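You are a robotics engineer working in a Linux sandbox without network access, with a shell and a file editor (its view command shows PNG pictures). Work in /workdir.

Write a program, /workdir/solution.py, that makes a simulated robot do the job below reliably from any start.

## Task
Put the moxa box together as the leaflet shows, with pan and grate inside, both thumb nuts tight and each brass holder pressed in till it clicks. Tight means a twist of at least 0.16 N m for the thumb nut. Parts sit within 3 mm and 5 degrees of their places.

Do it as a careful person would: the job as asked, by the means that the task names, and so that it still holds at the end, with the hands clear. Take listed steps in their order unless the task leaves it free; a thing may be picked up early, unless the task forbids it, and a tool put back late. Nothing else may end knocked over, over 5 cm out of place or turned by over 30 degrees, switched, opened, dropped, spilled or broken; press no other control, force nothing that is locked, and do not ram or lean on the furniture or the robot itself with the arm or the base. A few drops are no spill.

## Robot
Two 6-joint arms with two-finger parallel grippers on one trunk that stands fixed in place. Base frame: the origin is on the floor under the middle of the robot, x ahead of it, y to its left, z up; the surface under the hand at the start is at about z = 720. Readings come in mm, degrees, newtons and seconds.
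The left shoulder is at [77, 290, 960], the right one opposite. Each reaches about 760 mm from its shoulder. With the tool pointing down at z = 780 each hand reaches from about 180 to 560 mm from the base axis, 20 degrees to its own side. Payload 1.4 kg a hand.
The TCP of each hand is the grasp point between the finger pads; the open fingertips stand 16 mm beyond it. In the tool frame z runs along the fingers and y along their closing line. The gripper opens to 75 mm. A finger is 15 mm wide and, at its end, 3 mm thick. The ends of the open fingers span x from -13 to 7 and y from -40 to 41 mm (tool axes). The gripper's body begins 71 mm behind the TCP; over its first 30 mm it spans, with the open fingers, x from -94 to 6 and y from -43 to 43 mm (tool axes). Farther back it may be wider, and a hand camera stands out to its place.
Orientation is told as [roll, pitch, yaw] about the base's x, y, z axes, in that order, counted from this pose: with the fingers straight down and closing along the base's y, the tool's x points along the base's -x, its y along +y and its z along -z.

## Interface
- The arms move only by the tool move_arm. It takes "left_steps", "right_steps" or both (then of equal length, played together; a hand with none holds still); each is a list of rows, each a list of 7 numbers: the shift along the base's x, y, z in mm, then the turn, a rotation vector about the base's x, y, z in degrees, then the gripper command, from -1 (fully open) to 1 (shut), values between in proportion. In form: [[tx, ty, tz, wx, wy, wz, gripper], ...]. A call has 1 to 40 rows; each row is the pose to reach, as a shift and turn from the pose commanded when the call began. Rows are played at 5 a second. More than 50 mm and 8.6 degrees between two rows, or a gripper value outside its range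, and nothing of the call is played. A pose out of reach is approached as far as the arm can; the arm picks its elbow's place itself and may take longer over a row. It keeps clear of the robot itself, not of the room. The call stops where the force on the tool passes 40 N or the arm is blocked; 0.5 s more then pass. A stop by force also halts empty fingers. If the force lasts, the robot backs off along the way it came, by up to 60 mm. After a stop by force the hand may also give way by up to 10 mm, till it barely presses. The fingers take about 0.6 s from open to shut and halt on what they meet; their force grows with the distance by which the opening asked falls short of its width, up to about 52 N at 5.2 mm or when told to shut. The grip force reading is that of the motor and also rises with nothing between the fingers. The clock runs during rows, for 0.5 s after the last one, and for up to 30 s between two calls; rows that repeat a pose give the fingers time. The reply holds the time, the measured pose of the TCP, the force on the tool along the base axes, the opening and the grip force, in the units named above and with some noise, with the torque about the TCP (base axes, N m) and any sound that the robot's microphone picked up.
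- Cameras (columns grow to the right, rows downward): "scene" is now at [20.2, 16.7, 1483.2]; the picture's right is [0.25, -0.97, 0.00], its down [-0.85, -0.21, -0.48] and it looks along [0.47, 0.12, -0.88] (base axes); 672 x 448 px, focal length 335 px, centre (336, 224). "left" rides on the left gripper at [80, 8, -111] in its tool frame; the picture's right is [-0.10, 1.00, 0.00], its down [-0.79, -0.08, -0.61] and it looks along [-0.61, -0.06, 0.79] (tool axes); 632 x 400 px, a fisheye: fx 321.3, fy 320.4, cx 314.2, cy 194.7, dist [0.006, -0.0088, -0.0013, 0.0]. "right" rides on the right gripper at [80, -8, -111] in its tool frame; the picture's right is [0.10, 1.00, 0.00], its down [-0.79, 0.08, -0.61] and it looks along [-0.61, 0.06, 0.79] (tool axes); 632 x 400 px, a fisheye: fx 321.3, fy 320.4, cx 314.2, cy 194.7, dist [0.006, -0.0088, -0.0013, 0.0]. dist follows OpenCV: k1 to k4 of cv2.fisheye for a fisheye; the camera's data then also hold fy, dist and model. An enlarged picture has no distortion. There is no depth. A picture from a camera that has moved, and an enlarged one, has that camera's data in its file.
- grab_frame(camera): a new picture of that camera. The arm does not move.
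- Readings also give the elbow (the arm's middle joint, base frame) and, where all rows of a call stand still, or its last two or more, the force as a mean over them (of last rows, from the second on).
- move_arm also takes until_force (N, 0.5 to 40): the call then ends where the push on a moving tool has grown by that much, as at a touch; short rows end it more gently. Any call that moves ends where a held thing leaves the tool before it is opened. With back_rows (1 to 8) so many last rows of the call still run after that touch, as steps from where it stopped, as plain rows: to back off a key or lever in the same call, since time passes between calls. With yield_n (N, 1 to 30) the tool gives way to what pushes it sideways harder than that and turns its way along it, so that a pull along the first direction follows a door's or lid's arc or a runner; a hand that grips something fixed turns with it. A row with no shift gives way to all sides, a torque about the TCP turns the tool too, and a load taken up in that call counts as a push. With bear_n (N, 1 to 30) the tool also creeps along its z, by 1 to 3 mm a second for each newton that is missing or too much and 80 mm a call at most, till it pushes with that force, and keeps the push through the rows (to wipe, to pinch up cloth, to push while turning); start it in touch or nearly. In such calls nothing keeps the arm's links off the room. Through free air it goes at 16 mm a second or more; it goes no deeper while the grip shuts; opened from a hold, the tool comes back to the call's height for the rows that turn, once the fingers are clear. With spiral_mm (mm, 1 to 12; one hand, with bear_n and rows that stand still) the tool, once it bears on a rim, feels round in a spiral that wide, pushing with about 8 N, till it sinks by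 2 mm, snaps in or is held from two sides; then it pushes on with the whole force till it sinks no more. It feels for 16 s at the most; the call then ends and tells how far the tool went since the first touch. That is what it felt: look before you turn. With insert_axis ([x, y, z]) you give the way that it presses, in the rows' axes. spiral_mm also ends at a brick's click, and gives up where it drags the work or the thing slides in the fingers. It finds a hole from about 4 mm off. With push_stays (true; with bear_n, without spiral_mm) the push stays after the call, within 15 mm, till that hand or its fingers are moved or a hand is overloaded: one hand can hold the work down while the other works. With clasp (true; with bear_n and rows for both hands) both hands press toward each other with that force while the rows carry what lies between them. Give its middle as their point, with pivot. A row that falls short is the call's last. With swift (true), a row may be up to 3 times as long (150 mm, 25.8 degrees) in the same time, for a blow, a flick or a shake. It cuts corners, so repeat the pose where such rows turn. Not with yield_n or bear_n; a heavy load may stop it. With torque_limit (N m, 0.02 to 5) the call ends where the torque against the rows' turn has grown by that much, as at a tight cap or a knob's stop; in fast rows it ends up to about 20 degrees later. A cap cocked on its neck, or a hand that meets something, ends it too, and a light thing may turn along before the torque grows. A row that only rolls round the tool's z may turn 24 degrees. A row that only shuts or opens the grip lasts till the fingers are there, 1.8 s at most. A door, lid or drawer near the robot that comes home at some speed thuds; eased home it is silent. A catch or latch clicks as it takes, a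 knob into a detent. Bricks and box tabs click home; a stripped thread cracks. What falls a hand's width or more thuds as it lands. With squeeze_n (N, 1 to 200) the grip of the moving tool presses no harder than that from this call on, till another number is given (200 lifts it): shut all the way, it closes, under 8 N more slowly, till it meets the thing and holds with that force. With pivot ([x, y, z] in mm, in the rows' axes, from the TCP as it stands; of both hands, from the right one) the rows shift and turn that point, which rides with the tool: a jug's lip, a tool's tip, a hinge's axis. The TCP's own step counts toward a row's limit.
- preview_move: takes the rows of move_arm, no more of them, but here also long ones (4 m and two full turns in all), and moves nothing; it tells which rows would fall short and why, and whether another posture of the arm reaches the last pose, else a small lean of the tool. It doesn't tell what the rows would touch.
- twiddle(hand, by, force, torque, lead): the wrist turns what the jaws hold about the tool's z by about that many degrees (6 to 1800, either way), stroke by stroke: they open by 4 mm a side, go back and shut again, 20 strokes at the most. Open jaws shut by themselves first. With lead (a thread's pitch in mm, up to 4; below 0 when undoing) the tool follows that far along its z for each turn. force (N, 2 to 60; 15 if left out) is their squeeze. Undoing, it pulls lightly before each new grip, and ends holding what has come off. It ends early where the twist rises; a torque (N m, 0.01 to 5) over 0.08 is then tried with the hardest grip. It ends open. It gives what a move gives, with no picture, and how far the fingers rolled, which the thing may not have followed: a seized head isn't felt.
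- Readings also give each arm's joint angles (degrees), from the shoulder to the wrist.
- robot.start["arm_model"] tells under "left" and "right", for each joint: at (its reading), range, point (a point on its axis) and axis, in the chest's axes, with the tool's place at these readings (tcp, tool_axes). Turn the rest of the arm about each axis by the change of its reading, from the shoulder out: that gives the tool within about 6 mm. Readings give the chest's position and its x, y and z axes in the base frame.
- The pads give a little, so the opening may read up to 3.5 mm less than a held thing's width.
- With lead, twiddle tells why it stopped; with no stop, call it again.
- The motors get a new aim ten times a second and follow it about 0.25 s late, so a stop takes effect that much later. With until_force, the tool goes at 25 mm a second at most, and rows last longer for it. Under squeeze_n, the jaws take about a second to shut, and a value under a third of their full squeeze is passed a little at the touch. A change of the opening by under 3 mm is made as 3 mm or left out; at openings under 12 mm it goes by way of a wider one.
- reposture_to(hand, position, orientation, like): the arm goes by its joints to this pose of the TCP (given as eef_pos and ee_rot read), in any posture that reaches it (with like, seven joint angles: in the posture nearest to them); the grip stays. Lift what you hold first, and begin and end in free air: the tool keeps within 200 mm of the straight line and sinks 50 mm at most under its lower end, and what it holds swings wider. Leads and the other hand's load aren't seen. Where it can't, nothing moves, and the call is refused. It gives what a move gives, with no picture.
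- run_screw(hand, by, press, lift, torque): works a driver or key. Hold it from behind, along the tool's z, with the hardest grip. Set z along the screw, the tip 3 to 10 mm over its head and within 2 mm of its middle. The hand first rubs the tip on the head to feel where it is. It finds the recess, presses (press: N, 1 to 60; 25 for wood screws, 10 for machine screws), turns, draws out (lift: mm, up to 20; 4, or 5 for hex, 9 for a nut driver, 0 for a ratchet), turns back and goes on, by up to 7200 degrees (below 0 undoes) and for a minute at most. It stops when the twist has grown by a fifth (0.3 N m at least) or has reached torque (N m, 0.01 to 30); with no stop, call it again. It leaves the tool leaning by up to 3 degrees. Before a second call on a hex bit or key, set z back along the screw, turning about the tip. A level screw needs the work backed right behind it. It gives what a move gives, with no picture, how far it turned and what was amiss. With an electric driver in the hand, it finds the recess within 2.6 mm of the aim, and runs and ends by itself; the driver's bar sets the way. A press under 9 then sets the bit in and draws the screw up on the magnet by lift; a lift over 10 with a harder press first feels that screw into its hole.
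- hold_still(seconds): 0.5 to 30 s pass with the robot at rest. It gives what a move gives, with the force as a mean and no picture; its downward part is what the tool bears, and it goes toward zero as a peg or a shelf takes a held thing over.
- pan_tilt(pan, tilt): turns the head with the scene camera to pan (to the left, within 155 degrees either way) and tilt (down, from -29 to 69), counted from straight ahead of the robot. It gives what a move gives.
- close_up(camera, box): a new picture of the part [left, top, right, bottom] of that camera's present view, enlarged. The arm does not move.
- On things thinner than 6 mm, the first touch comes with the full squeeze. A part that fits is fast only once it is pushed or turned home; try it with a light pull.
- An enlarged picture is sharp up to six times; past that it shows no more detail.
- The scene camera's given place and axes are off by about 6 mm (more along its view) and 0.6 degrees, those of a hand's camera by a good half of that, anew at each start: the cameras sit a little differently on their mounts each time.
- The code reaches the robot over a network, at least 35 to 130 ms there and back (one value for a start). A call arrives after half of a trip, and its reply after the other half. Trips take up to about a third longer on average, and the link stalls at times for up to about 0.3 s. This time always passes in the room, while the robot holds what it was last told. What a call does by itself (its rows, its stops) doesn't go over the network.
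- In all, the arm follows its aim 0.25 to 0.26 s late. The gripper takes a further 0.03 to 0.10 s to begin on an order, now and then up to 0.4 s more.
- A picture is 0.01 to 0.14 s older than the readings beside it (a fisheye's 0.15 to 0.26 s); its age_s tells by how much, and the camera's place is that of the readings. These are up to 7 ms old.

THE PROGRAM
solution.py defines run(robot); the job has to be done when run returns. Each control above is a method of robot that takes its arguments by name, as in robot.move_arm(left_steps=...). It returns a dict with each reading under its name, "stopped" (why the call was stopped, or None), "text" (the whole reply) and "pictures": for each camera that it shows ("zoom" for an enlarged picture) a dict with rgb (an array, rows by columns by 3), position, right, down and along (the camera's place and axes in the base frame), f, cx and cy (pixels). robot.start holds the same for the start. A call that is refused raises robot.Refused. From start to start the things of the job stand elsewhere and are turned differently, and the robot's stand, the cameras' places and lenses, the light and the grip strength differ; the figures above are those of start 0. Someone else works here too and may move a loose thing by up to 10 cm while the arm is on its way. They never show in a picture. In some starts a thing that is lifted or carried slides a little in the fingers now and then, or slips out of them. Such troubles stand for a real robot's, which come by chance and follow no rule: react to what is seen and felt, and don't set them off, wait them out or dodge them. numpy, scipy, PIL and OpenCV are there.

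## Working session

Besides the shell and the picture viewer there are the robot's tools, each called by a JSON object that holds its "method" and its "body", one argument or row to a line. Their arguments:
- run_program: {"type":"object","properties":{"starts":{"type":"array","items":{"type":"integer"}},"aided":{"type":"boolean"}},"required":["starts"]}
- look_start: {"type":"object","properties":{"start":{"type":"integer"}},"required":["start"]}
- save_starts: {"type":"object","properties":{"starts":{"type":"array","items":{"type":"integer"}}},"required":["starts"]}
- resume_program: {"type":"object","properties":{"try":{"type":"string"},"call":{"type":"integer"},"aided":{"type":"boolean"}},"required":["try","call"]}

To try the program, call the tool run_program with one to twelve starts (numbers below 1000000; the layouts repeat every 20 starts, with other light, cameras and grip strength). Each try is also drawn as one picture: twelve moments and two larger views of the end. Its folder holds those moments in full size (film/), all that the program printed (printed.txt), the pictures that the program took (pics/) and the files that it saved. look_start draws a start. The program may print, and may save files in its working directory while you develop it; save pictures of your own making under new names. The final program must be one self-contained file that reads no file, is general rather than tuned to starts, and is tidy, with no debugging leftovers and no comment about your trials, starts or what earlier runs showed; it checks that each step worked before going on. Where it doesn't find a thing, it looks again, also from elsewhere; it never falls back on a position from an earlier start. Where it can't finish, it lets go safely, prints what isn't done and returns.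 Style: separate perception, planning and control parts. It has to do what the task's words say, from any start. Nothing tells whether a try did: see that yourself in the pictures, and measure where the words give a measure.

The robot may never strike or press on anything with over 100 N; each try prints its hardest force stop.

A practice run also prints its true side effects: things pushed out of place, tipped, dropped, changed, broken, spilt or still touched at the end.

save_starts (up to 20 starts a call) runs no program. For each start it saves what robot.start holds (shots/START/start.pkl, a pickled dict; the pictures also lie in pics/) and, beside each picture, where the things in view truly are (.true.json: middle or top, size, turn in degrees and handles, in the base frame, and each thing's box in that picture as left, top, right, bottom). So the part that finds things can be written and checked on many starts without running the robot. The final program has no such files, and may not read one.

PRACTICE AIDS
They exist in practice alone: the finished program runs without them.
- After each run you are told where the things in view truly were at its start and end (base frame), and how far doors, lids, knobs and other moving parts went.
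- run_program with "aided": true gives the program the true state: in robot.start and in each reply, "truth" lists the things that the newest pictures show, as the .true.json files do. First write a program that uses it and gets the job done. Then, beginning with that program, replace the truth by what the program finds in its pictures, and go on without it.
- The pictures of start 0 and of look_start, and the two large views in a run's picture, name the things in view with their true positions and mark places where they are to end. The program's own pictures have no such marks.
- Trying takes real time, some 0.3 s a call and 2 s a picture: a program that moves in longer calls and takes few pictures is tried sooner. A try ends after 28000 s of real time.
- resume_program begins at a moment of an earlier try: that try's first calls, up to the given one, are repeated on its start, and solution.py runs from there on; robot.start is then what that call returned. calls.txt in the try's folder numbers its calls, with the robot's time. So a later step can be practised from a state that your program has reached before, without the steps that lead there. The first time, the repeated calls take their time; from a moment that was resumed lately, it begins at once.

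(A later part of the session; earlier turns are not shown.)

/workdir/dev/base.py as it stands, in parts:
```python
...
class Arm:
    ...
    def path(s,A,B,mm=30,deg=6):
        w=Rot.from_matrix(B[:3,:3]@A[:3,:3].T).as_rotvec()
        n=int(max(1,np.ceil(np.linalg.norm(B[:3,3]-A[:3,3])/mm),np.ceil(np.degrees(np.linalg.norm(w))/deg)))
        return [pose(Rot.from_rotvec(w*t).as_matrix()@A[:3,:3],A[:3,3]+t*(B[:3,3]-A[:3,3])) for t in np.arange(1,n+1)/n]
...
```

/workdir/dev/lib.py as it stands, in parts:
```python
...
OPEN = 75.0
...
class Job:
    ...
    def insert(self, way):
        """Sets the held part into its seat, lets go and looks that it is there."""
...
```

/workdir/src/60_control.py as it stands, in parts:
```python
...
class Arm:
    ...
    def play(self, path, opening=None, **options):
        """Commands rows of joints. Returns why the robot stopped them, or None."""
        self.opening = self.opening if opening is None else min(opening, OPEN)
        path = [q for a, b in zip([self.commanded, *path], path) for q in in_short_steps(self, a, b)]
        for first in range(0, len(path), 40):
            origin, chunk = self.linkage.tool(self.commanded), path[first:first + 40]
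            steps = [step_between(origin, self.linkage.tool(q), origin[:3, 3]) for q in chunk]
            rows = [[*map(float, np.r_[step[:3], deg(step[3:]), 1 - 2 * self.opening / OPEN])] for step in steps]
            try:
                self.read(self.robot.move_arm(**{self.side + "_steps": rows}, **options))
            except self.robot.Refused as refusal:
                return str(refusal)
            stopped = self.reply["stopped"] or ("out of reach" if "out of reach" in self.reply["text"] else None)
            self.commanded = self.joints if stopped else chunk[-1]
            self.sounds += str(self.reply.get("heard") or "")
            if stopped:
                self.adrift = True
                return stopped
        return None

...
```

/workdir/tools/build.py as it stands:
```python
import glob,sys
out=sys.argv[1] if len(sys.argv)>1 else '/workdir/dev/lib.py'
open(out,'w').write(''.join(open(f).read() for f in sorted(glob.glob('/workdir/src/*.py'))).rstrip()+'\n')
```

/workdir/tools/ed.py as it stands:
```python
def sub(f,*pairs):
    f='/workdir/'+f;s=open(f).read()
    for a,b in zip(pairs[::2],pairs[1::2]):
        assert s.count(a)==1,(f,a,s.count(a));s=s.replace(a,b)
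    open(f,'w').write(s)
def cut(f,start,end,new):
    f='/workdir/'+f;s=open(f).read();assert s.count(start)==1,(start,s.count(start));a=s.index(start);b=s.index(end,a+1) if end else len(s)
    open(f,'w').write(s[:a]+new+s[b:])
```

{"method": "run_program", "body": {
  "starts": [0,1,2,13],
  "aided": true
}}

```text
start 0: the program ran to its end; ended at 1330 s after 673 calls; force stops 0; side effects: none; picture: runs/025_start0/film.png
truly, at the start (base frame, mm): ash pan middle [388.0, 340.0, 743.0], turned -90.0 degrees; ember grate middle [393.0, 500.0, 743.0], turned -90.0 degrees; moxa box lid middle [543.0, 400.0, 752.0], turned -90.0 degrees; moxa stick middle [478.0, -55.0, 779.0], turned -90.0 degrees; moxa stick middle [478.0, -118.0, 779.0], turned -90.0 degrees; moxa stick middle [478.0, -181.0, 779.0], turned -90.0 degrees; moxa stick middle [478.0, -244.0, 779.0], turned -90.0 degrees; thumb nut middle [419.0, 130.0, 743.0], turned -149.0 degrees; thumb nut middle [319.0, 183.0, 732.0], turned 91.0 degrees; brass holder middle [591.0, -44.0, 750.0], turned -35.0 degrees; brass holder middle [458.0, 60.0, 750.0], turned -62.0 degrees; brass holder middle [299.0, -14.0, 734.0], turned -72.0 degrees; brass holder middle [358.0, -338.0, 736.0], turned 113.0 degrees; moxa box work board middle [488.0, 150.0, 736.0], turned -90.0 degrees; moxa box middle [568.0, 150.0, 775.0], turned -90.0 degrees
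truly, at the end (base frame, mm): moxa box lid middle [566.0, 152.0, 812.0], turned -90.0 degrees; moxa stick middle [600.0, 111.0, 835.0], turned -65.0 degrees; moxa stick middle [600.0, 191.0, 835.0], turned -61.0 degrees; moxa stick middle [534.0, 192.0, 835.0], turned -59.0 degrees; moxa stick middle [533.0, 112.0, 835.0], turned -61.0 degrees; thumb nut middle [567.0, 71.0, 813.0], turned -180.0 degrees; thumb nut middle [568.0, 229.0, 813.0], turned -39.0 degrees; brass holder middle [600.0, 192.0, 802.0], turned -34.0 degrees; brass holder middle [599.0, 112.0, 802.0], turned -52.0 degrees; brass holder middle [534.0, 192.0, 802.0], turned 97.0 degrees; brass holder middle [533.0, 112.0, 802.0], turned 142.0 degrees
1305] lower short 26.9 [-2.6 -2.9]
[659 t1307] pose True rest [ 1.  -1.7  0.4] [-0.03 -0.13 -0.13]
[659 t1307] held moxa stick OK m0.83 n83 moved [-4.8 -4.3  2.7] [-10.2  10.6  -1.9] err[ 0.3 -0.7 -0.7] tilt 13.7/14 yaw -51.6/-61.0
[660 t1307] held moxa stick OK m0.86 n147 moved [-0.3 -0.1  0.2] [-0.1  0.1  0. ] err[-0.  -0.8 -0.5] tilt 13.8/14 yaw -51.6/-61.0
[660 t1307] missed [0.6 1.1] next [ 0.  -0.5]
[662 t1314] settle [-0.7 -0.1 -0.6] [-0.2  0.4  0.3] lag [ 0.1  0.3  0.1 -0.4 -0.3 -0.1]
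[665 t1320] lower short 1.0 [-1.8 -2.3]
[669 t1325] pose True rest [ 0.5 -0.8  0. ] [-0.05 -0.08 -0.04]
[670 t1325] seated moxa stick OK m0.89 n173 moved [-1.6 -1.1 -0.7] [-0.2  0.2  0. ] err[-0.3 -3.1  0.3] tilt 0.3/0 yaw -90.1/-61.0
[671 t1330] FILLED moxa stick
[671 t1330] CHECKPOINT 12
[673 t1330] still True moxa stick [604. 105. 836.] 0.91
[673 t1330] still True moxa stick [604. 185. 836.] 0.93
[673 t1330] still True moxa stick [538. 185. 836.] 0.86
[673 t1330] still True moxa stick [538. 105. 836.] 0.86
[673 t1330] LAST LOOK True
[673 t1330] RESULT [1, 1, 1, 1, 1, 1, 1, 1, 1, 1, 1, 1, 1]

start 1: the program ran to its end; ended at 1294 s after 643 calls; force stops 0; side effects: none; picture: runs/025_start1/film.png
truly, at the start (base frame, mm): ash pan middle [388.0, 340.0, 743.0], turned -90.0 degrees; ember grate middle [393.0, 500.0, 743.0], turned -90.0 degrees; moxa box lid middle [543.0, 400.0, 752.0], turned -90.0 degrees; moxa stick middle [478.0, -55.0, 779.0], turned -90.0 degrees; moxa stick middle [478.0, -118.0, 779.0], turned -90.0 degrees; moxa stick middle [478.0, -181.0, 779.0], turned -90.0 degrees; moxa stick middle [478.0, -244.0, 779.0], turned -90.0 degrees; thumb nut middle [309.0, 262.0, 729.0], turned -103.0 degrees; thumb nut middle [440.0, 154.0, 743.0], turned 19.0 degrees; brass holder middle [297.0, 36.0, 734.0], turned -64.0 degrees; brass holder middle [575.0, 27.0, 750.0], turned -11.0 degrees; brass holder middle [575.0, -164.0, 750.0], turned -95.0 degrees; brass holder middle [343.0, -309.0, 734.0], turned 145.0 degrees; moxa box work board middle [488.0, 150.0, 736.0], turned -90.0 degrees; moxa box middle [568.0, 150.0, 775.0], turned -90.0 degrees
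truly, at the end (base frame, mm): moxa box lid middle [566.0, 151.0, 812.0], turned -90.0 degrees; moxa stick middle [600.0, 111.0, 835.0], turned -65.0 degrees; moxa stick middle [599.0, 191.0, 835.0], turned -63.0 degrees; moxa stick middle [533.0, 191.0, 835.0], turned -61.0 degrees; moxa stick middle [533.0, 111.0, 835.0], turned -57.0 degrees; thumb nut middle [567.0, 71.0, 813.0], turned 177.0 degrees; thumb nut middle [567.0, 229.0, 813.0], turned 23.0 degrees; brass holder middle [533.0, 191.0, 802.0], turned -158.0 degrees; brass holder middle [599.0, 111.0, 802.0], turned -49.0 degrees; brass holder middle [599.0, 191.0, 802.0], turned -84.0 degrees; brass holder middle [533.0, 111.0, 802.0], turned -113.0 degrees
-90.0/-90.0
[625 t1258] settle [0.7 0.2 1. ] [ 0.1 -0.3 -0. ] lag [ 0.2  0.2  0.2 -0.2 -0.3 -0. ]
[630 t1271] pose True rest [ 0.5 -0.5  0.6] [-0.03  0.16  0.04]
[630 t1271] held moxa stick OK m0.85 n86 moved [1.9 1.5 0.6] [ 1.1 -1.3 -0.7] err[ 0.8 -1.5  1.2] tilt 1.6/1 yaw -56.3/-57.0
[630 t1271] held moxa stick OK m0.85 n86 moved [-0. -0.  0.] [ 0. -0. -0.] err[ 0.8 -1.5  1.2] tilt 1.6/1 yaw -56.3/-57.0
[632 t1278] settle [-0.2  0.5  1.1] [-0.  -0.1 -0.2] lag [ 0.2  0.3 -0.  -0.1 -0.2 -0.1]
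[635 t1283] lower short -1.1 [-0.5 -1.1]
[639 t1288] pose True rest [ 0.4 -0.2  0.6] [-0.04  0.13  0.05]
[640 t1288] seated moxa stick OK m0.90 n174 moved [-0.9 -0.8  0.1] [-0.3  0.4  0. ] err[ 0.6 -1.8  1.1] tilt 0.5/0 yaw -90.1/-57.0
[641 t1293] FILLED moxa stick
[641 t1293] CHECKPOINT 12
[643 t1293] still True moxa stick [590. 110. 836.] 0.89
[643 t1293] still True moxa stick [591. 190. 836.] 0.9
[643 t1293] still True moxa stick [525. 190. 836.] 0.88
[643 t1293] still True moxa stick [524. 110. 836.] 0.84
[643 t1293] LAST LOOK True
[643 t1293] RESULT [1, 1, 1, 1, 1, 1, 1, 1, 1, 1, 1, 1, 1]

start 2: the program ran to its end; ended at 1527 s after 777 calls; force stops 0; side effects: none; picture: runs/025_start2/film.png
truly, at the start (base frame, mm): ash pan middle [388.0, 390.0, 743.0], turned -90.0 degrees; ember grate middle [393.0, 550.0, 743.0], turned -90.0 degrees; moxa box lid middle [543.0, 450.0, 752.0], turned -90.0 degrees; moxa stick middle [478.0, -5.0, 779.0], turned -90.0 degrees; moxa stick middle [478.0, -68.0, 779.0], turned -90.0 degrees; moxa stick middle [478.0, -131.0, 779.0], turned -90.0 degrees; moxa stick middle [478.0, -194.0, 779.0], turned -90.0 degrees; thumb nut middle [365.0, 227.0, 743.0], turned 37.0 degrees; thumb nut middle [314.0, 210.0, 734.0], turned 30.0 degrees; brass holder middle [333.0, 46.0, 750.0], turned 117.0 degrees; brass holder middle [473.0, 39.0, 750.0], turned -29.0 degrees; brass holder middle [308.0, 128.0, 736.0], turned 8.0 degrees; brass holder middle [301.0, -229.0, 736.0], turned -21.0 degrees; moxa box work board middle [488.0, 200.0, 736.0], turned -90.0 degrees; moxa box middle [568.0, 200.0, 775.0], turned -90.0 degrees
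truly, at the end (base frame, mm): moxa box lid middle [566.0, 201.0, 812.0], turned -90.0 degrees; moxa stick middle [599.0, 161.0, 835.0], turned -62.0 degrees; moxa stick middle [600.0, 241.0, 835.0], turned -59.0 degrees; moxa stick middle [534.0, 242.0, 835.0], turned -50.0 degrees; moxa stick middle [533.0, 162.0, 835.0], turned -57.0 degrees; thumb nut middle [567.0, 121.0, 813.0], turned 10.0 degrees; thumb nut middle [568.0, 279.0, 813.0], turned -70.0 degrees; brass holder middle [533.0, 162.0, 802.0], turned 154.0 degrees; brass holder middle [599.0, 161.0, 802.0], turned 7.0 degrees; brass holder middle [600.0, 241.0, 802.0], turned 171.0 degrees; brass holder middle [534.0, 242.0, 802.0], turned 70.0 degrees
.0/-90.0
[758 t1492] settle [-0.6 -0.3  0.3] [-0.   0.1  0.1] lag [ 0.1  0.3  0.1 -0.2 -0.2 -0.1]
[764 t1505] pose True rest [-0.1 -1.1 -0.3] [ 0.1  -0.15 -0.27]
[764 t1505] held moxa stick OK m0.77 n77 moved [ 0.3 -0.3  1.7] [-1.1 -2.4 -0.7] err[-0.5 -0.1  1.4] tilt 3.0/2 yaw -57.1/-58.0
[764 t1505] held moxa stick OK m0.77 n77 moved [-0.  0.  0.] [-0. -0.  0.] err[-0.6 -0.1  1.4] tilt 3.1/2 yaw -57.1/-58.0
[766 t1512] settle [0.2 0.4 0.8] [-0.1 -0.1 -0. ] lag [ 0.   0.3  0.2 -0.3 -0.1 -0.2]
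[769 t1517] lower short -1.2 [-0.2  1. ]
[773 t1522] pose True rest [-0.2 -0.4 -0.4] [ 0.14 -0.22 -0.15]
[774 t1522] seated moxa stick OK m0.83 n168 moved [-2.3  0.8 -0.4] [ 0.2 -0.   0. ] err[-0.4 -0.8  0.6] tilt 0.2/0 yaw -90.0/-57.0
[775 t1527] FILLED moxa stick
[775 t1527] CHECKPOINT 12
[777 t1527] still True moxa stick [605. 163. 836.] 0.9
[777 t1527] still True moxa stick [604. 243. 836.] 0.92
[777 t1527] still True moxa stick [538. 243. 836.] 0.89
[777 t1527] still True moxa stick [539. 163. 836.] 0.88
[777 t1527] LAST LOOK True
[777 t1527] RESULT [1, 1, 1, 1, 1, 1, 1, 1, 1, 1, 1, 1, 1]

start 13: the program ran to its end; ended at 0 s after 1 calls; force stops 0; side effects: none; picture: runs/025_start13/film.png
truly, at the start (base frame, mm): ash pan middle [290.0, 111.0, 737.0], turned 72.0 degrees; ember grate middle [393.0, 500.0, 743.0], turned -90.0 degrees; moxa box lid middle [543.0, 400.0, 752.0], turned -90.0 degrees; moxa stick middle [478.0, -55.0, 779.0], turned -90.0 degrees; moxa stick middle [478.0, -118.0, 779.0], turned -90.0 degrees; moxa stick middle [478.0, -181.0, 779.0], turned -90.0 degrees; moxa stick middle [478.0, -244.0, 779.0], turned -90.0 degrees; thumb nut middle [302.0, 231.0, 729.0], turned -71.0 degrees; thumb nut middle [425.0, 134.0, 743.0], turned -112.0 degrees; brass holder middle [551.0, -145.0, 750.0], turned 179.0 degrees; brass holder middle [457.0, 65.0, 750.0], turned 100.0 degrees; brass holder middle [305.0, -210.0, 736.0], turned -167.0 degrees; brass holder middle [357.0, -310.0, 734.0], turned -23.0 degrees; moxa box work board middle [488.0, 150.0, 736.0], turned -90.0 degrees; moxa box middle [568.0, 150.0, 775.0], turned -90.0 degrees
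truly, at the end (base frame, mm): ash pan middle [290.0, 111.0, 737.0], turned 72.0 degrees; ember grate middle [393.0, 500.0, 743.0], turned -90.0 degrees; moxa box lid middle [543.0, 400.0, 752.0], turned -90.0 degrees; moxa stick middle [478.0, -55.0, 779.0], turned -90.0 degrees; moxa stick middle [478.0, -118.0, 779.0], turned -90.0 degrees; moxa stick middle [478.0, -181.0, 779.0], turned -90.0 degrees; moxa stick middle [478.0, -244.0, 779.0], turned -90.0 degrees; thumb nut middle [302.0, 231.0, 729.0], turned -71.0 degrees; thumb nut middle [425.0, 134.0, 743.0], turned -112.0 degrees; brass holder middle [551.0, -145.0, 750.0], turned 179.0 degrees; brass holder middle [457.0, 65.0, 750.0], turned 100.0 degrees; brass holder middle [305.0, -210.0, 736.0], turned -167.0 degrees; brass holder middle [357.0, -310.0, 734.0], turned -23.0 degrees; moxa box work board middle [488.0, 150.0, 736.0], turned -90.0 degrees; moxa box middle [568.0, 150.0, 775.0], turned -90.0 degrees
[0 t0] CRASH Traceback (most recent call last):
  File "/workdir/dev/harness.py", line 87, in whole
    if not ck: job.get_bearings();save('b')
               ~~~~~~~~~~~~~~~~^^
  File "/workdir/dev/lib.py", line 2149, in get_bearings
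    self.find_scene()
    ~~~~~~~~~~~~~~~^^
  File "/workdir/dev/lib.py", line 2134, in find_scene
    self.park()
    ~~~~~~~~~^^
  File "/workdir/dev/lib.py", line 2129, in park
    arm.travel(T, self.scene.bodies() if self.scene else [])
    ~~~~~~~~~~^^^^^^^^^^^^^^^^^^^^^^^^^^^^^^^^^^^^^^^^^^^^^^
  File "/workdir/dev/lib.py", line 1809, in travel
    self.run([*path, *[path[-1] if path else self.commanded] * 2], opening)
    ~~~~~~~~^^^^^^^^^^^^^^^^^^^^^^^^^^^^^^^^^^^^^^^^^^^^^^^^^^^^^^^^^^^^^^^
  File "/workdir/dev/lib.py", line 1776, in run
    raise Mishap(f"the {self.side} arm was stopped: {stopped}")
lib.Mishap: the left arm was stopped: -1.0026666666666664 is not a number from -1 to 1
```

```bash
cd /workdir && python3 - <<'EOF'
import sys; sys.path.insert(0,'tools')
from ed import *
sub('src/60_control.py',"self.opening = self.opening if opening is None else min(opening, OPEN)","self.opening = float(np.clip(self.opening if opening is None else opening, 0, OPEN))")
EOF
grep -n "np.clip(self.opening" src/60_control.py; python3 tools/build.py; for s in 0 1 2; do echo "=== $s"; grep -E "MISHAP|missed|FILLED|GAVE|firm|press|TURN|PLAN|FAIL|lower short|seated thumb" runs/025_start$s/printed.txt | cut -c1-170; done
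```

```text
50:        self.opening = float(np.clip(self.opening if opening is None else opening, 0, OPEN))
=== 0
[51 t36] PLAN l pan [391. 336.] t1 g0.2 pick az0 ln19 c0.0+0.7 -> seat az0 ln20 c0.0+0.4 bend47
[67 t71] lower short -0.4 [-2.   0.4]
[73 t81] FILLED pan
[80 t81] PLAN l grate [396. 496.] t0 g0.3 pick az0 ln20 c0.0+0.7 -> seat az0 ln20 c0.0+0.5 bend46
[94 t113] lower short -0.4 [-2.1 -0.2]
[99 t122] FILLED grate
[106 t122] PLAN l lid [546. 396.] t0 g0.0 pick az0 ln25 c0.0+0.3 -> seat az0 ln25 c0.0+0.5 bend53
[119 t152] lower short 0.1 [ 0.3 -0.3]
[124 t163] FILLED lid
[131 t163] PLAN l mb nut [422. 125.] t1 g0.7 pick az-20 ln26 c0.0+0.2 -> seat az-30 ln25 c0.0+0.4 bend38
[146 t196] lower short 0.4 [-0.6 -0.7]
[151 t201] seated thumb nut OK m0.83 n83 moved [-0.3  0.2  1. ] [0.2 0.3 0. ] err[-0.3  0.3  1. ] tilt 0.4/0 yaw -90.0/-158.0
[151 t201] TURN l mb nut [571.  67.] t0 g0.2 pick az38 ln45 c0.3+0.5 -> seat az-90 ln45 c1.0+0.5 bend30 127
[217 t435] firm True 27 0.47
[222 t440] seated thumb nut OK m0.87 n89 moved [ 0.6  0.2 -0.4] [ 0.5  0.1 -0. ] err[ 1.6  0.2 -0.4] tilt 0.5/0 yaw -90.0/179.0
[223 t445] FILLED thumb nut
[230 t445] PLAN l mb nut [322. 178.] t88 g1.5 pick az1 ln13 c0.0+0.5 -> board az-30 ln6 c3.6+0.4 bend66
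[243 t479] lower short -1.3 [ 1.2 -1. ]
[256 t489] PLAN r mb nut [399.  26.] t87 g0.5 pick az150 ln-17 c0.4+0.3 -> seat az45 ln70 c0.1+1.1 bend37
[269 t520] lower short -0.0 [ 0.1 -0.6]
[274 t524] seated thumb nut OK m0.93 n84 moved [-0.3 -1.4  0.3] [ 0.5 -0.   0. ] err[-1.3 -1.4  0.3] tilt 0.5/0 yaw -90.0/-24.0
[274 t524] TURN l mb nut [571. 225.] t0 g0.1 pick az68 ln20 c1.3+0.6 -> seat az-82 ln20 c1.2+0.6 bend31 150
[330 t749] firm True 12 0.31
[335 t754] seated thumb nut OK m0.79 n79 moved [ 0.4 -1.2 -0.2] [0.2 0.6 0. ] err[ 0.4 -1.2 -0.2] tilt 0.7/0 yaw -90.0/-39.0
[336 t759] FILLED thumb nut
[343 t759] PLAN l holder [397. 113.] t1 g0.3 pick az-26 ln31 c0.0+0.2 -> seat az-15 ln30 c0.0+1.0 bend44
[358 t794] lower short -0.0 [-1.2  0.2]
[359 t797] press True 29.6
[365 t807] FILLED brass holder
[372 t807] PLAN l holder [595. -48.] t0 g0.3 pick az-31 ln50 c0.0+0.2 -> seat az-30 ln50 c0.0+1.0 bend84
[389 t847] lower short 0.3 [-1.2  0. ]
[390 t850] press True 29.6
[396 t860] FILLED brass holder
[403 t860] PLAN l holder [303. -19.] t82 g0.7 pick az-165 ln-2 c0.8+0.2 -> board az-60 ln-1 c3.4+0.4 bend100
[417 t899] lower short -1.9 [0.5 0.4]
[429 t908] PLAN l holder [370. 267.] t82 g0.3 pick az-59 ln-32 c0.1+0.2 -> seat az-15 ln50 c0.0+1.0 bend106
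[447 t951] lower short 0.1 [-0.9  0.5]
[448 t955] press True 27.7
[454 t964] FILLED brass holder
[461 t964] PLAN r holder [ 362. -343.] t179 g0.7 pick az-45 ln-30 c0.1+0.4 -> board az60 ln42 c3.8+0.5 bend42
[472 t992] MISHAP the right arm was stopped: out of reach
[474 t995] MISHAP the right arm was stopped: out of reach
[476 t998] MISHAP the right arm was stopped: out of reach
[478 t1000] MISHAP the right arm was stopped: out of reach
[488 t1003] PLAN l holder [ 325. -339.] t180 g0.4 pick az-67 ln55 c0.0+0.6 -> board az-90 ln-30 c3.8+0.5 bend93
[502 t1042] lower short 0.1 [ 0.9 -1.3]
[514 t1052] PLAN l holder [365. 265.] t81 g0.3 pick az95 ln-31 c0.3+0.2 -> seat az-15 ln50 c0.0+1.0 bend98
[531 t1091] lower short -0.3 [-1.5 -1.2]
[532 t1095] press True 27.8
[538 t1105] FILLED brass holder
[545 t1105] PLAN l  stick [481. -60.] t0 g0.1 pick az-39 ln35 c0.0+0.3 -> seat az-15 ln35 c0.0+0.5 bend49
[563 t1146] lower short -0.8 [-0.9 -0.4]
[569 t1156] FILLED moxa stick
[576 t1156] PLAN l  stick [ 481. -123.] t0 g0.1 pick az-44 ln35 c0.0+0.3 -> seat az-15 ln35 c0.0+0.5 bend60
[594 t1198] lower short -0.7 [-0.7 -0.9]
[600 t1208] FILLED moxa stick
[607 t1208] PLAN l  stick [ 481. -186.] t0 g0.2 pick az-48 ln45 c0.0+0.3 -> seat az-15 ln45 c0.0+0.5 bend97
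[621 t1243] lower short -1.3 [-1.8 -0.6]
[627 t1252] FILLED moxa stick
[634 t1252] PLAN r  stick [ 481. -249.] t0 g0.2 pick az4 ln45 c0.0+0.3 -> seat az45 ln45 c0.0+0.5 bend47
[647 t1282] lower short 27.0 [-4.  -2.7]
[648 t1283] missed [4.2 3. ] next [0. 0.]
[650 t1288] lower short 26.5 [-2.9 -2.8]
[651 t1290] missed [2.9 2.7] next [0. 0.]
[654 t1298] lower short 26.8 [-3.1 -3.3]
[655 t1300] missed [2.  2.1] next [0. 0.]
[657 t1305] lower short 26.9 [-2.6 -2.9]
[660 t1307] missed [0.6 1.1] next [ 0.  -0.5]
[665 t1320] lower short 1.0 [-1.8 -2.3]
[671 t1330] FILLED moxa stick
=== 1
[51 t38] PLAN l pan [378. 341.] t1 g0.2 pick az-0 ln19 c0.0+0.7 -> seat az-0 ln20 c0.0+0.4 bend54
[65 t69] lower short 0.3 [-1.2  0.1]
[70 t79] FILLED pan
[77 t79] PLAN l grate [384. 501.] t0 g0.3 pick az-0 ln20 c0.0+0.7 -> seat az-0 ln20 c0.0+0.5 bend53
[90 t108] lower short -0.5 [-1.6  0.3]
[95 t118] FILLED grate
[102 t118] PLAN l lid [533. 400.] t0 g0.0 pick az-0 ln25 c0.0+0.3 -> seat az-0 ln25 c0.0+0.5 bend59
[118 t156] lower short 0.1 [-0.  -0.2]
[123 t166] FILLED lid
[130 t166] PLAN r mb nut [298. 262.] t2 g1.0 pick az54 ln51 c0.0+1.0 -> seat az30 ln50 c0.0+0.4 bend63
[133 t175] MISHAP the thumb nut lies otherwise than it seemed
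[145 t186] PLAN l mb nut [298. 262.] t2 g0.7 pick az37 ln26 c0.8+0.8 -> seat az-30 ln25 c0.0+0.4 bend47
[160 t221] lower short 0.1 [-1.7  0.4]
[165 t226] seated thumb nut OK m0.80 n86 moved [ 0.3 -0.4  0.3] [-1.8 -0.1  0. ] err[ 0.3 -0.4  0.3] tilt 1.8/0 yaw -90.0/-170.0
[165 t226] TURN l mb nut [558.  71.] t0 g0.2 pick az37 ln45 c0.3+0.5 -> seat az-90 ln45 c0.9+0.5 bend40 127
[169 t231] seated thumb nut OK m0.82 n91 moved [-0.1 -0.8  0.3] [-0.3 -0.2 -0. ] err[-0.1 -0.8  0.3] tilt 0.4/0 yaw -90.0/-170.0
[235 t462] firm True 30 0.43
[240 t467] seated thumb nut OK m0.84 n90 moved [ 0.  -1.1  0.3] [ 0.   0.3 -0. ] err[ 1.  -1.1  0.3] tilt 0.3/0 yaw -90.0/176.0
[241 t473] FILLED thumb nut
[248 t473] PLAN l mb nut [430. 154.] t0 g0.7 pick az-17 ln25 c0.0+0.3 -> seat az-0 ln25 c0.0+0.4 bend67
[261 t501] lower short 0.8 [-0.6 -0.1]
[266 t506] seated thumb nut OK m0.81 n86 moved [-0.4 -0.5  1.7] [-0.1  0.5  0. ] err[-0.4 -0.5  1.7] tilt 0.5/0 yaw -90.0/35.0
[266 t506] TURN l mb nut [558. 229.] t0 g0.1 pick az67 ln20 c1.3+0.6 -> seat az-83 ln20 c1.1+0.6 bend40 150
[327 t735] firm True 30 0.36
[332 t740] seated thumb nut OK m0.78 n86 moved [ 0.7 -1.1  0.7] [ 1.5 -0.3 -0. ] err[ 0.7 -1.1  0.8] tilt 1.5/0 yaw -90.0/22.0
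[333 t745] FILLED thumb nut
[340 t745] PLAN r holder [565.  27.] t0 g0.5 pick az83 ln55 c0.2+0.2 -> seat az45 ln55 c0.0+1.0 bend47
[355 t778] lower short 0.3 [-2.  -0.9]
[356 t783] press True 29.7
[362 t793] FILLED brass holder
[369 t793] PLAN r holder [ 564. -165.] t0 g0.0 pick az58 ln25 c0.1+0.3 -> board az60 ln25 c0.2+0.5 bend84
[383 t831] lower short -0.3 [-0.9 -0.3]
[395 t840] PLAN l holder [387.  30.] t0 g0.2 pick az-37 ln25 c0.0+0.2 -> seat az-15 ln25 c0.0+1.0 bend51
[409 t871] lower short 0.5 [-1.7 -0.2]
[410 t874] press True 27.7
[416 t884] FILLED brass holder
[423 t884] PLAN l holder [286.  36.] t82 g1.3 pick az6 ln2 c0.1+0.2 -> board az-30 ln1 c3.6+0.4 bend65
[437 t921] lower short -0.9 [-0.   0.7]
[449 t931] PLAN r holder [388.  30.] t82 g0.5 pick az150 ln-27 c0.4+0.2 -> seat az45 ln55 c0.0+1.0 bend45
[465 t974] lower short 14.4 [-0.8 -3.8]
[466 t976] missed [0.4 3.6] next [0. 0.]
[469 t984] lower short 16.2 [-1.3 -1.7]
[470 t986] missed [0.7 0.5] next [-0.5 -0.5]
[473 t994] lower short 17.0 [-3.1 -1.3]
[474 t996] missed [ 1.9 -0.5] next [-0.5 -0.5]
[477 t1004] lower short 16.5 [-2.5 -2.5]
[480 t1006] missed [0.5 0.7] next [-1.  -0.5]
[483 t1015] lower short 15.8 [-1.7 -1.5]
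[484 t1017] missed [-1.4 -0.9] next [ 0. -1.]
[487 t1025] lower short 15.2 [-1.9 -2.3]
[488 t1027] missed [-0.  -0.4] next [-1.5  1. ]
[493 t1038] lower short -0.4 [-2.  -2.1]
[494 t1043] press True 27.7
[500 t1054] FILLED brass holder
[507 t1054] PLAN r holder [ 331. -309.] t81 g0.5 pick az-106 ln-16 c0.3+0.2 -> seat az45 ln65 c0.0+1.0 bend82
[523 t1093] lower short 0.2 [-1.  -1.3]
[524 t1098] press True 27.7
[530 t1108] FILLED brass holder
[537 t1108] PLAN l  stick [467. -55.] t0 g0.1 pick az-37 ln35 c0.0+0.3 -> seat az-15 ln35 c0.0+0.5 bend56
[551 t1140] lower short -0.6 [-0.3 -0.3]
[557 t1150] FILLED moxa stick
[564 t1150] PLAN l  stick [ 467. -118.] t0 g0.1 pick az-41 ln35 c0.0+0.3 -> seat az-15 ln35 c0.0+0.5 bend65
[580 t1190] lower short -0.6 [-1.3 -0.9]
[586 t1200] FILLED moxa stick
[593 t1200] PLAN l  stick [ 467. -181.] t0 g0.2 pick az-42 ln45 c0.0+0.3 -> seat az-15 ln45 c0.0+0.5 bend101
[607 t1237] lower short -0.3 [-0.2  0. ]
[613 t1246] FILLED moxa stick
[620 t1246] PLAN r  stick [ 466. -244.] t0 g0.2 pick az11 ln45 c0.0+0.3 -> seat az45 ln45 c0.0+0.5 bend51
[635 t1283] lower short -1.1 [-0.5 -1.1]
[641 t1293] FILLED moxa stick
=== 2
[64 t45] PLAN l pan [390. 392.] t1 g0.2 pick az0 ln20 c0.0+0.7 -> seat az0 ln20 c0.0+0.4 bend54
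[76 t78] lower short -0.2 [-1.7  0.2]
[81 t88] FILLED pan
[96 t88] PLAN l grate [395. 552.] t0 g0.3 pick az0 ln15 c0.0+0.7 -> seat az0 ln15 c0.0+0.5 bend41
[110 t125] lower short 0.2 [-0.6 -0.1]
[115 t136] FILLED grate
[130 t136] PLAN l lid [545. 453.] t0 g0.0 pick az0 ln25 c0.0+0.3 -> seat az0 ln25 c0.0+0.5 bend60
[145 t178] lower short -0.2 [-0.7 -0.5]
[150 t188] FILLED lid
[161 t188] PLAN l mb nut [368. 229.] t1 g0.7 pick az-20 ln26 c0.0+0.2 -> seat az-30 ln25 c0.0+0.4 bend50
[175 t226] lower short 6.7 [-1.7  0.7]
[176 t228] missed [ 0.7 -0.5] next [-0.5  0.5]
[179 t234] lower short 0.7 [-0.9 -0. ]
[184 t238] seated thumb nut OK m0.84 n91 moved [-0.7  0.3  1.3] [ 0.1  0.5 -0. ] err[0.2 0.3 1.3] tilt 0.5/0 yaw -90.0/28.0
[184 t238] TURN l mb nut [572. 123.] t0 g0.2 pick az45 ln40 c0.3+0.5 -> seat az-90 ln40 c1.5+0.5 bend31 135
[242 t461] firm False 15 0.02
[250 t481] firm True 12 0.37
[255 t486] seated thumb nut OK m0.79 n92 moved [ 0.  -1.   0.5] [-0.1  0.3 -0. ] err[1.  0.  0.5] tilt 0.3/0 yaw -90.0/10.0
[257 t492] FILLED thumb nut
[284 t526] PLAN r mb nut [318. 212.] t35 g0.7 pick az158 ln-18 c0.3+0.4 -> board az30 ln25 c0.2+0.4 bend83
[300 t578] lower short 0.3 [-0.5  1.1]
[314 t588] PLAN l mb nut [405.  20.] t1 g0.7 pick az-43 ln25 c0.0+0.3 -> seat az0 ln25 c0.0+0.4 bend64
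[329 t628] lower short 0.8 [-0.9 -0.9]
[334 t632] seated thumb nut OK m0.81 n91 moved [-0.1 -0.3  1.6] [0.1 0.7 0. ] err[-0.1 -0.3  1.6] tilt 0.7/0 yaw -90.0/-57.0
[334 t632] TURN l mb nut [571. 281.] t0 g0.1 pick az75 ln20 c1.3+0.6 -> seat az-75 ln20 c0.7+0.6 bend35 150
[389 t858] firm True 6 0.31
[394 t863] seated thumb nut OK m0.77 n89 moved [ 1.3 -0.9  0.7] [ 0.1 -1.4  0. ] err[ 1.3 -0.9  0.6] tilt 1.4/0 yaw -90.0/-71.0
[395 t868] FILLED thumb nut
[404 t868] PLAN l holder [477.  41.] t1 g0.3 pick az-46 ln35 c0.0+0.2 -> seat az-15 ln35 c0.0+1.0 bend62
[419 t905] lower short 0.2 [-0.9 -0.4]
[420 t909] press True 27.8
[426 t919] FILLED brass holder
[435 t919] PLAN l holder [ 306. -228.] t0 g0.3 pick az-61 ln30 c0.0+0.2 -> seat az-15 ln30 c0.0+1.0 bend58
[446 t950] MISHAP the left arm was stopped: out of reach
[448 t952] MISHAP the left arm was stopped: out of reach
[450 t955] MISHAP the left arm was stopped: out of reach
[452 t957] MISHAP the left arm was stopped: out of reach
[464 t965] PLAN l holder [ 308. -228.] t0 g0.3 pick az-61 ln30 c0.0+0.2 -> seat az30 ln30 c0.1+1.0 bend50
[474 t992] MISHAP the left arm was stopped: out of reach
[476 t995] MISHAP the left arm was stopped: out of reach
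[478 t997] MISHAP the left arm was stopped: out of reach
[480 t1000] MISHAP the left arm was stopped: out of reach
[492 t1007] PLAN l holder [ 306. -222.] t0 g0.3 pick az-72 ln30 c0.0+0.2 -> seat az-60 ln30 c0.2+1.0 bend38
[503 t1036] MISHAP the left arm was stopped: out of reach
[505 t1039] MISHAP the left arm was stopped: out of reach
[507 t1041] MISHAP the left arm was stopped: out of reach
[509 t1044] MISHAP the left arm was stopped: out of reach
[521 t1051] PLAN r holder [ 323. -237.] t81 g0.5 pick az-42 ln-34 c0.1+1.0 -> board az30 ln41 c0.5+0.4 bend102
[537 t1100] lower short -3.9 [-1.3 -0.5]
[567 t1142] PLAN l holder [311. 130.] t1 g0.4 pick az-102 ln45 c0.4+0.4 -> seat az60 ln45 c0.5+1.0 bend39
[583 t1182] lower short -0.2 [-1.4 -0.8]
[584 t1186] press True 28.0
[590 t1196] FILLED brass holder
[598 t1196] PLAN l holder [402.  20.] t1 g0.2 pick az-48 ln25 c0.0+0.2 -> seat az-15 ln25 c0.0+1.0 bend75
[616 t1243] lower short 0.5 [-0.6  0.5]
[617 t1246] press True 29.6
[623 t1256] FILLED brass holder
[646 t1287] PLAN l holder [336.  47.] t1 g0.2 pick az-52 ln25 c0.0+0.2 -> seat az-15 ln25 c0.0+1.0 bend70
[662 t1325] lower short 0.5 [-0.9 -0.5]
[663 t1328] press True 29.2
[669 t1338] FILLED brass holder
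[674 t1338] PLAN l  stick [482.  -3.] t0 g0.1 pick az-43 ln30 c0.0+0.3 -> seat az-15 ln30 c0.0+0.5 bend46
[691 t1377] lower short 1.1 [-0.5 -0.7]
[697 t1387] FILLED moxa stick
[702 t1387] PLAN l  stick [482. -66.] t0 g0.1 pick az-46 ln30 c0.0+0.3 -> seat az-15 ln30 c0.0+0.5 bend53
[718 t1427] lower short -0.3 [-1.4 -1.1]
[724 t1437] FILLED moxa stick
[729 t1437] PLAN l  stick [ 482. -129.] t0 g0.1 pick az-56 ln35 c0.0+0.3 -> seat az-15 ln35 c0.0+0.5 bend86
[743 t1470] lower short -1.0 [-1.1 -0.9]
[749 t1480] FILLED moxa stick
[754 t1480] PLAN l  stick [ 483. -192.] t0 g0.2 pick az-49 ln45 c0.0+0.3 -> seat az-15 ln45 c0.0+0.5 bend95
[769 t1517] lower short -1.2 [-0.2  1. ]
[775 t1527] FILLED moxa stick
```

View /workdir/runs/025_start0/film.png

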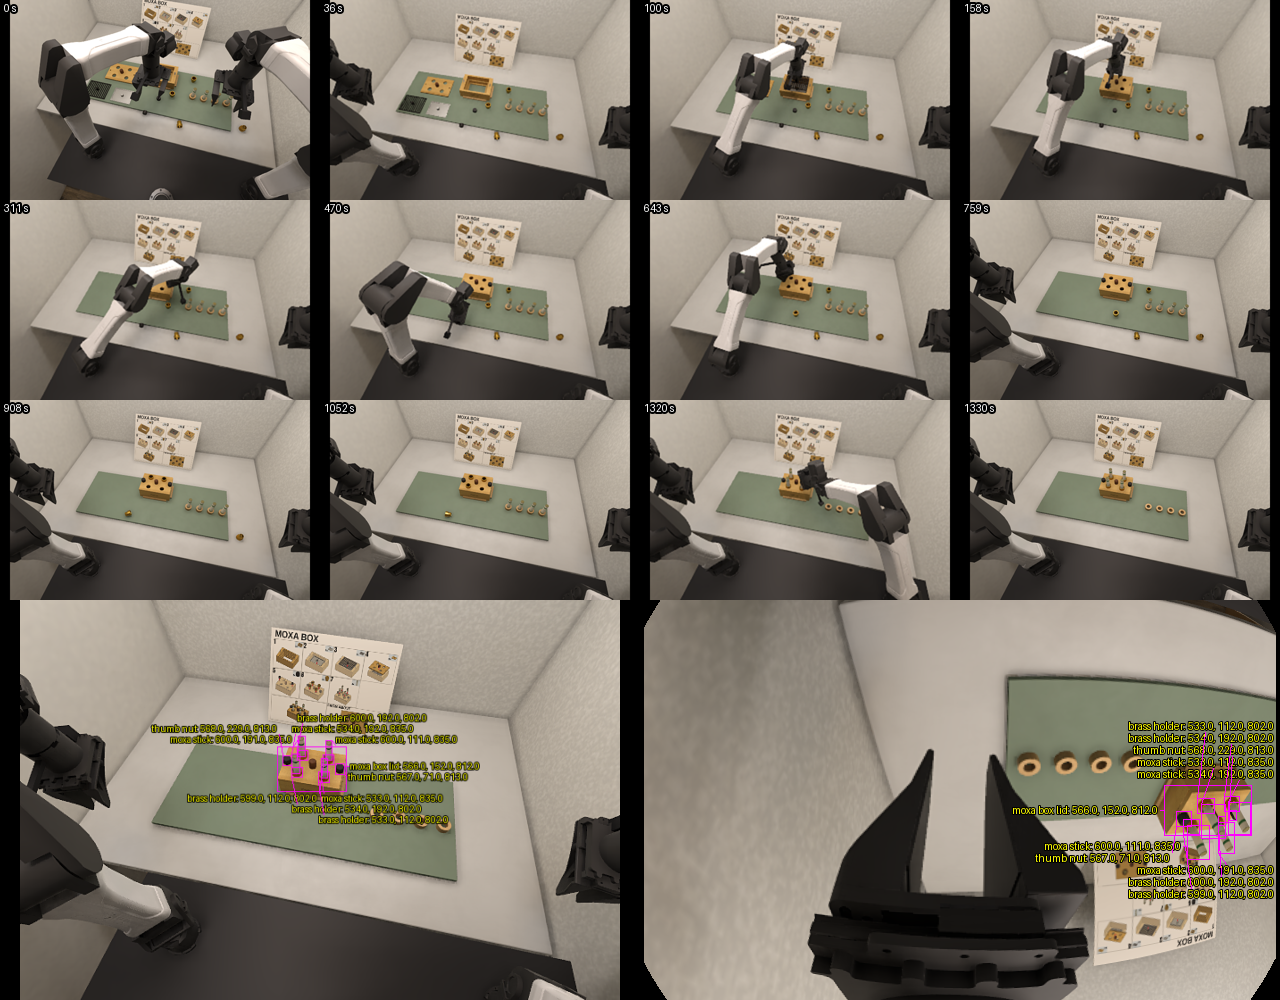

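```bash
cd /workdir && awk '$1>=462 && $1<=482 || /^#/ && f {print} {f=($1>=462 && $1<=482) || (/^#/ && f)}' runs/025_start0/calls.log | cut -c1-420
```

```text
462 t974.3 right 16 {} [354.1, -340.9, 792.5] [-0.1, 29.6, -42.2] F [-0.2, 0.0, -0.4] M [-0.04, 0.03, 0.0] w 35.6 0.0 
463 grab_frame {'camera': 'right'}
# pose True rest [-0.1 -0.3 -0.7] [-0.07 -0.05  0.13]
464 close_up {'camera': 'right', 'box': [209, 60, 419, 271]}
# find brass holder OK m0.78 n167 moved [-0.  -0.   0.2] [ 0. -0. -0.] err[-0.3 -0.6  0.8] tilt 179.8/180 yaw 89.9/113.0
465 t978.2 right 13 {} [355.8, -341.2, 770.1] [-0.9, 30.3, -43.0] F [0.2, 0.3, -0.1] M [0.0, 0.01, 0.0] w 35.6 0.1 
466 t981.3 right 13 {} [355.9, -338.8, 770.4] [-0.8, 30.3, -42.7] F [-0.7, 0.0, 0.4] M [0.01, -0.01, -0.01] w 35.6 0.1 
# settle [-0.2 -0.7  0.4] [-0.1 -0.  -0. ] lag [ 0.2  0.2  0.  -0.3 -0.1 -0.1]
467 t983.1 right 6 {} [356.2, -338.5, 752.8] [-0.7, 30.1, -42.5] F [0.2, 0.2, 0.1] M [0.02, 0.0, 0.01] w 35.6 0.0 
468 t984.5 right 3 {'squeeze_n': 200} [356.1, -339.1, 752.2] [-0.7, 30.0, -42.6] F [-0.2, 0.3, -0.4] M [0.01, -0.01, 0.0] w 22.4 51.3 
469 t987.0 right 10 {} [355.2, -338.7, 793.6] [-0.8, 30.2, -42.6] F [-0.1, 0.3, 0.2] M [-0.02, 0.01, 0.01] w 22.5 53.9 
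470 t989.4 right 33 {} [323.4, -337.4, 919.2] [-0.6, 29.9, -42.5] F [1.6, -0.2, -1.3] M [-0.01, -0.04, 0.0] w 22.5 52.1  right hand out of reach, approached as far as the arm can: row 4 (row 4: joint 4 at its end (1 is at the shoulder); short by 7.0 mm and 0.0 degrees)
471 t991.0 right 5 {} [323.4, -337.1, 919.0] [-0.6, 29.9, -42.5] F [0.1, 0.1, -0.9] M [-0.03, -0.01, 0.02] w 22.5 52.8 
472 t992.3 right 10 {} [321.3, -336.0, 921.5] [-0.6, 30.0, -42.4] F [1.2, -0.3, -0.1] M [-0.02, 0.01, 0.0] w 22.4 52.1  right hand out of reach, approached as far as the arm can: row 4 (row 4: joint 4 at its end (1 is at the shoulder); short by 4.0 mm and 0.0 degrees)
# MISHAP the right arm was stopped: out of reach
473 t993.7 right 3 {} [320.4, -335.7, 922.4] [-0.6, 30.0, -42.4] F [0.7, -0.6, -0.3] M [-0.03, -0.02, 0.02] w 30.3 0.1  heard: thud
474 t995.0 right 11 {} [318.1, -334.7, 925.9] [-0.6, 29.8, -42.4] F [1.1, -0.3, -0.2] M [0.01, 0.01, 0.0] w 30.3 0.1  right hand out of reach, approached as far as the arm can: row 4 (row 4: joint 4 at its end (1 is at the shoulder); short by 5.0 mm and 0.0 degrees)
# MISHAP the right arm was stopped: out of reach
475 t996.1 right 3 {} [318.1, -334.7, 925.8] [-0.6, 29.8, -42.4] F [0.6, 0.6, 0.3] M [-0.02, -0.02, -0.03] w 30.3 0.1 
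476 t997.5 right 11 {} [317.3, -334.0, 926.7] [-0.5, 29.7, -42.4] F [-0.1, -0.7, 0.5] M [0.0, 0.03, 0.0] w 30.3 0.1  right hand out of reach, approached as far as the arm can: row 4 (row 4: joint 4 at its end (1 is at the shoulder); short by 5.0 mm and 0.0 degrees)
# MISHAP the right arm was stopped: out of reach
477 t998.6 right 3 {} [317.3, -334.0, 926.7] [-0.5, 29.7, -42.4] F [0.5, -0.4, 0.8] M [-0.04, 0.0, -0.02] w 30.3 0.1 
478 t999.8 right 10 {} [317.1, -334.1, 928.6] [-0.5, 29.6, -42.4] F [1.1, -0.3, -0.9] M [0.01, -0.03, 0.01] w 30.3 0.1  right hand out of reach, approached as far as the arm can: row 3 (row 3: joint 4 at its end (1 is at the shoulder); short by 5.0 mm and 0.0 degrees)
# MISHAP the right arm was stopped: out of reach
479 t1002.4 right 10 {} [221.9, -339.3, 1034.7] [-1.4, -9.3, -8.1] F [-0.1, 0.6, 0.1] M [0.01, -0.02, 0.01] w 30.3 0.1 
480 reposture_to {'hand': 'right', 'position': [222.89405117698038, -341.68660646746133, 1031.0754258101103], 'orientation': [-1.890754143141832, -8.948662883357695, -7.8567959540309715], 'like': [-11.9, -20.2, 0.0, 107.5, 83.3, 90.7, -3.7]}
481 grab_frame {'camera': 'scene'}
482 close_up {'camera': 'scene', 'box': [77, 128, 301, 277]}
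```

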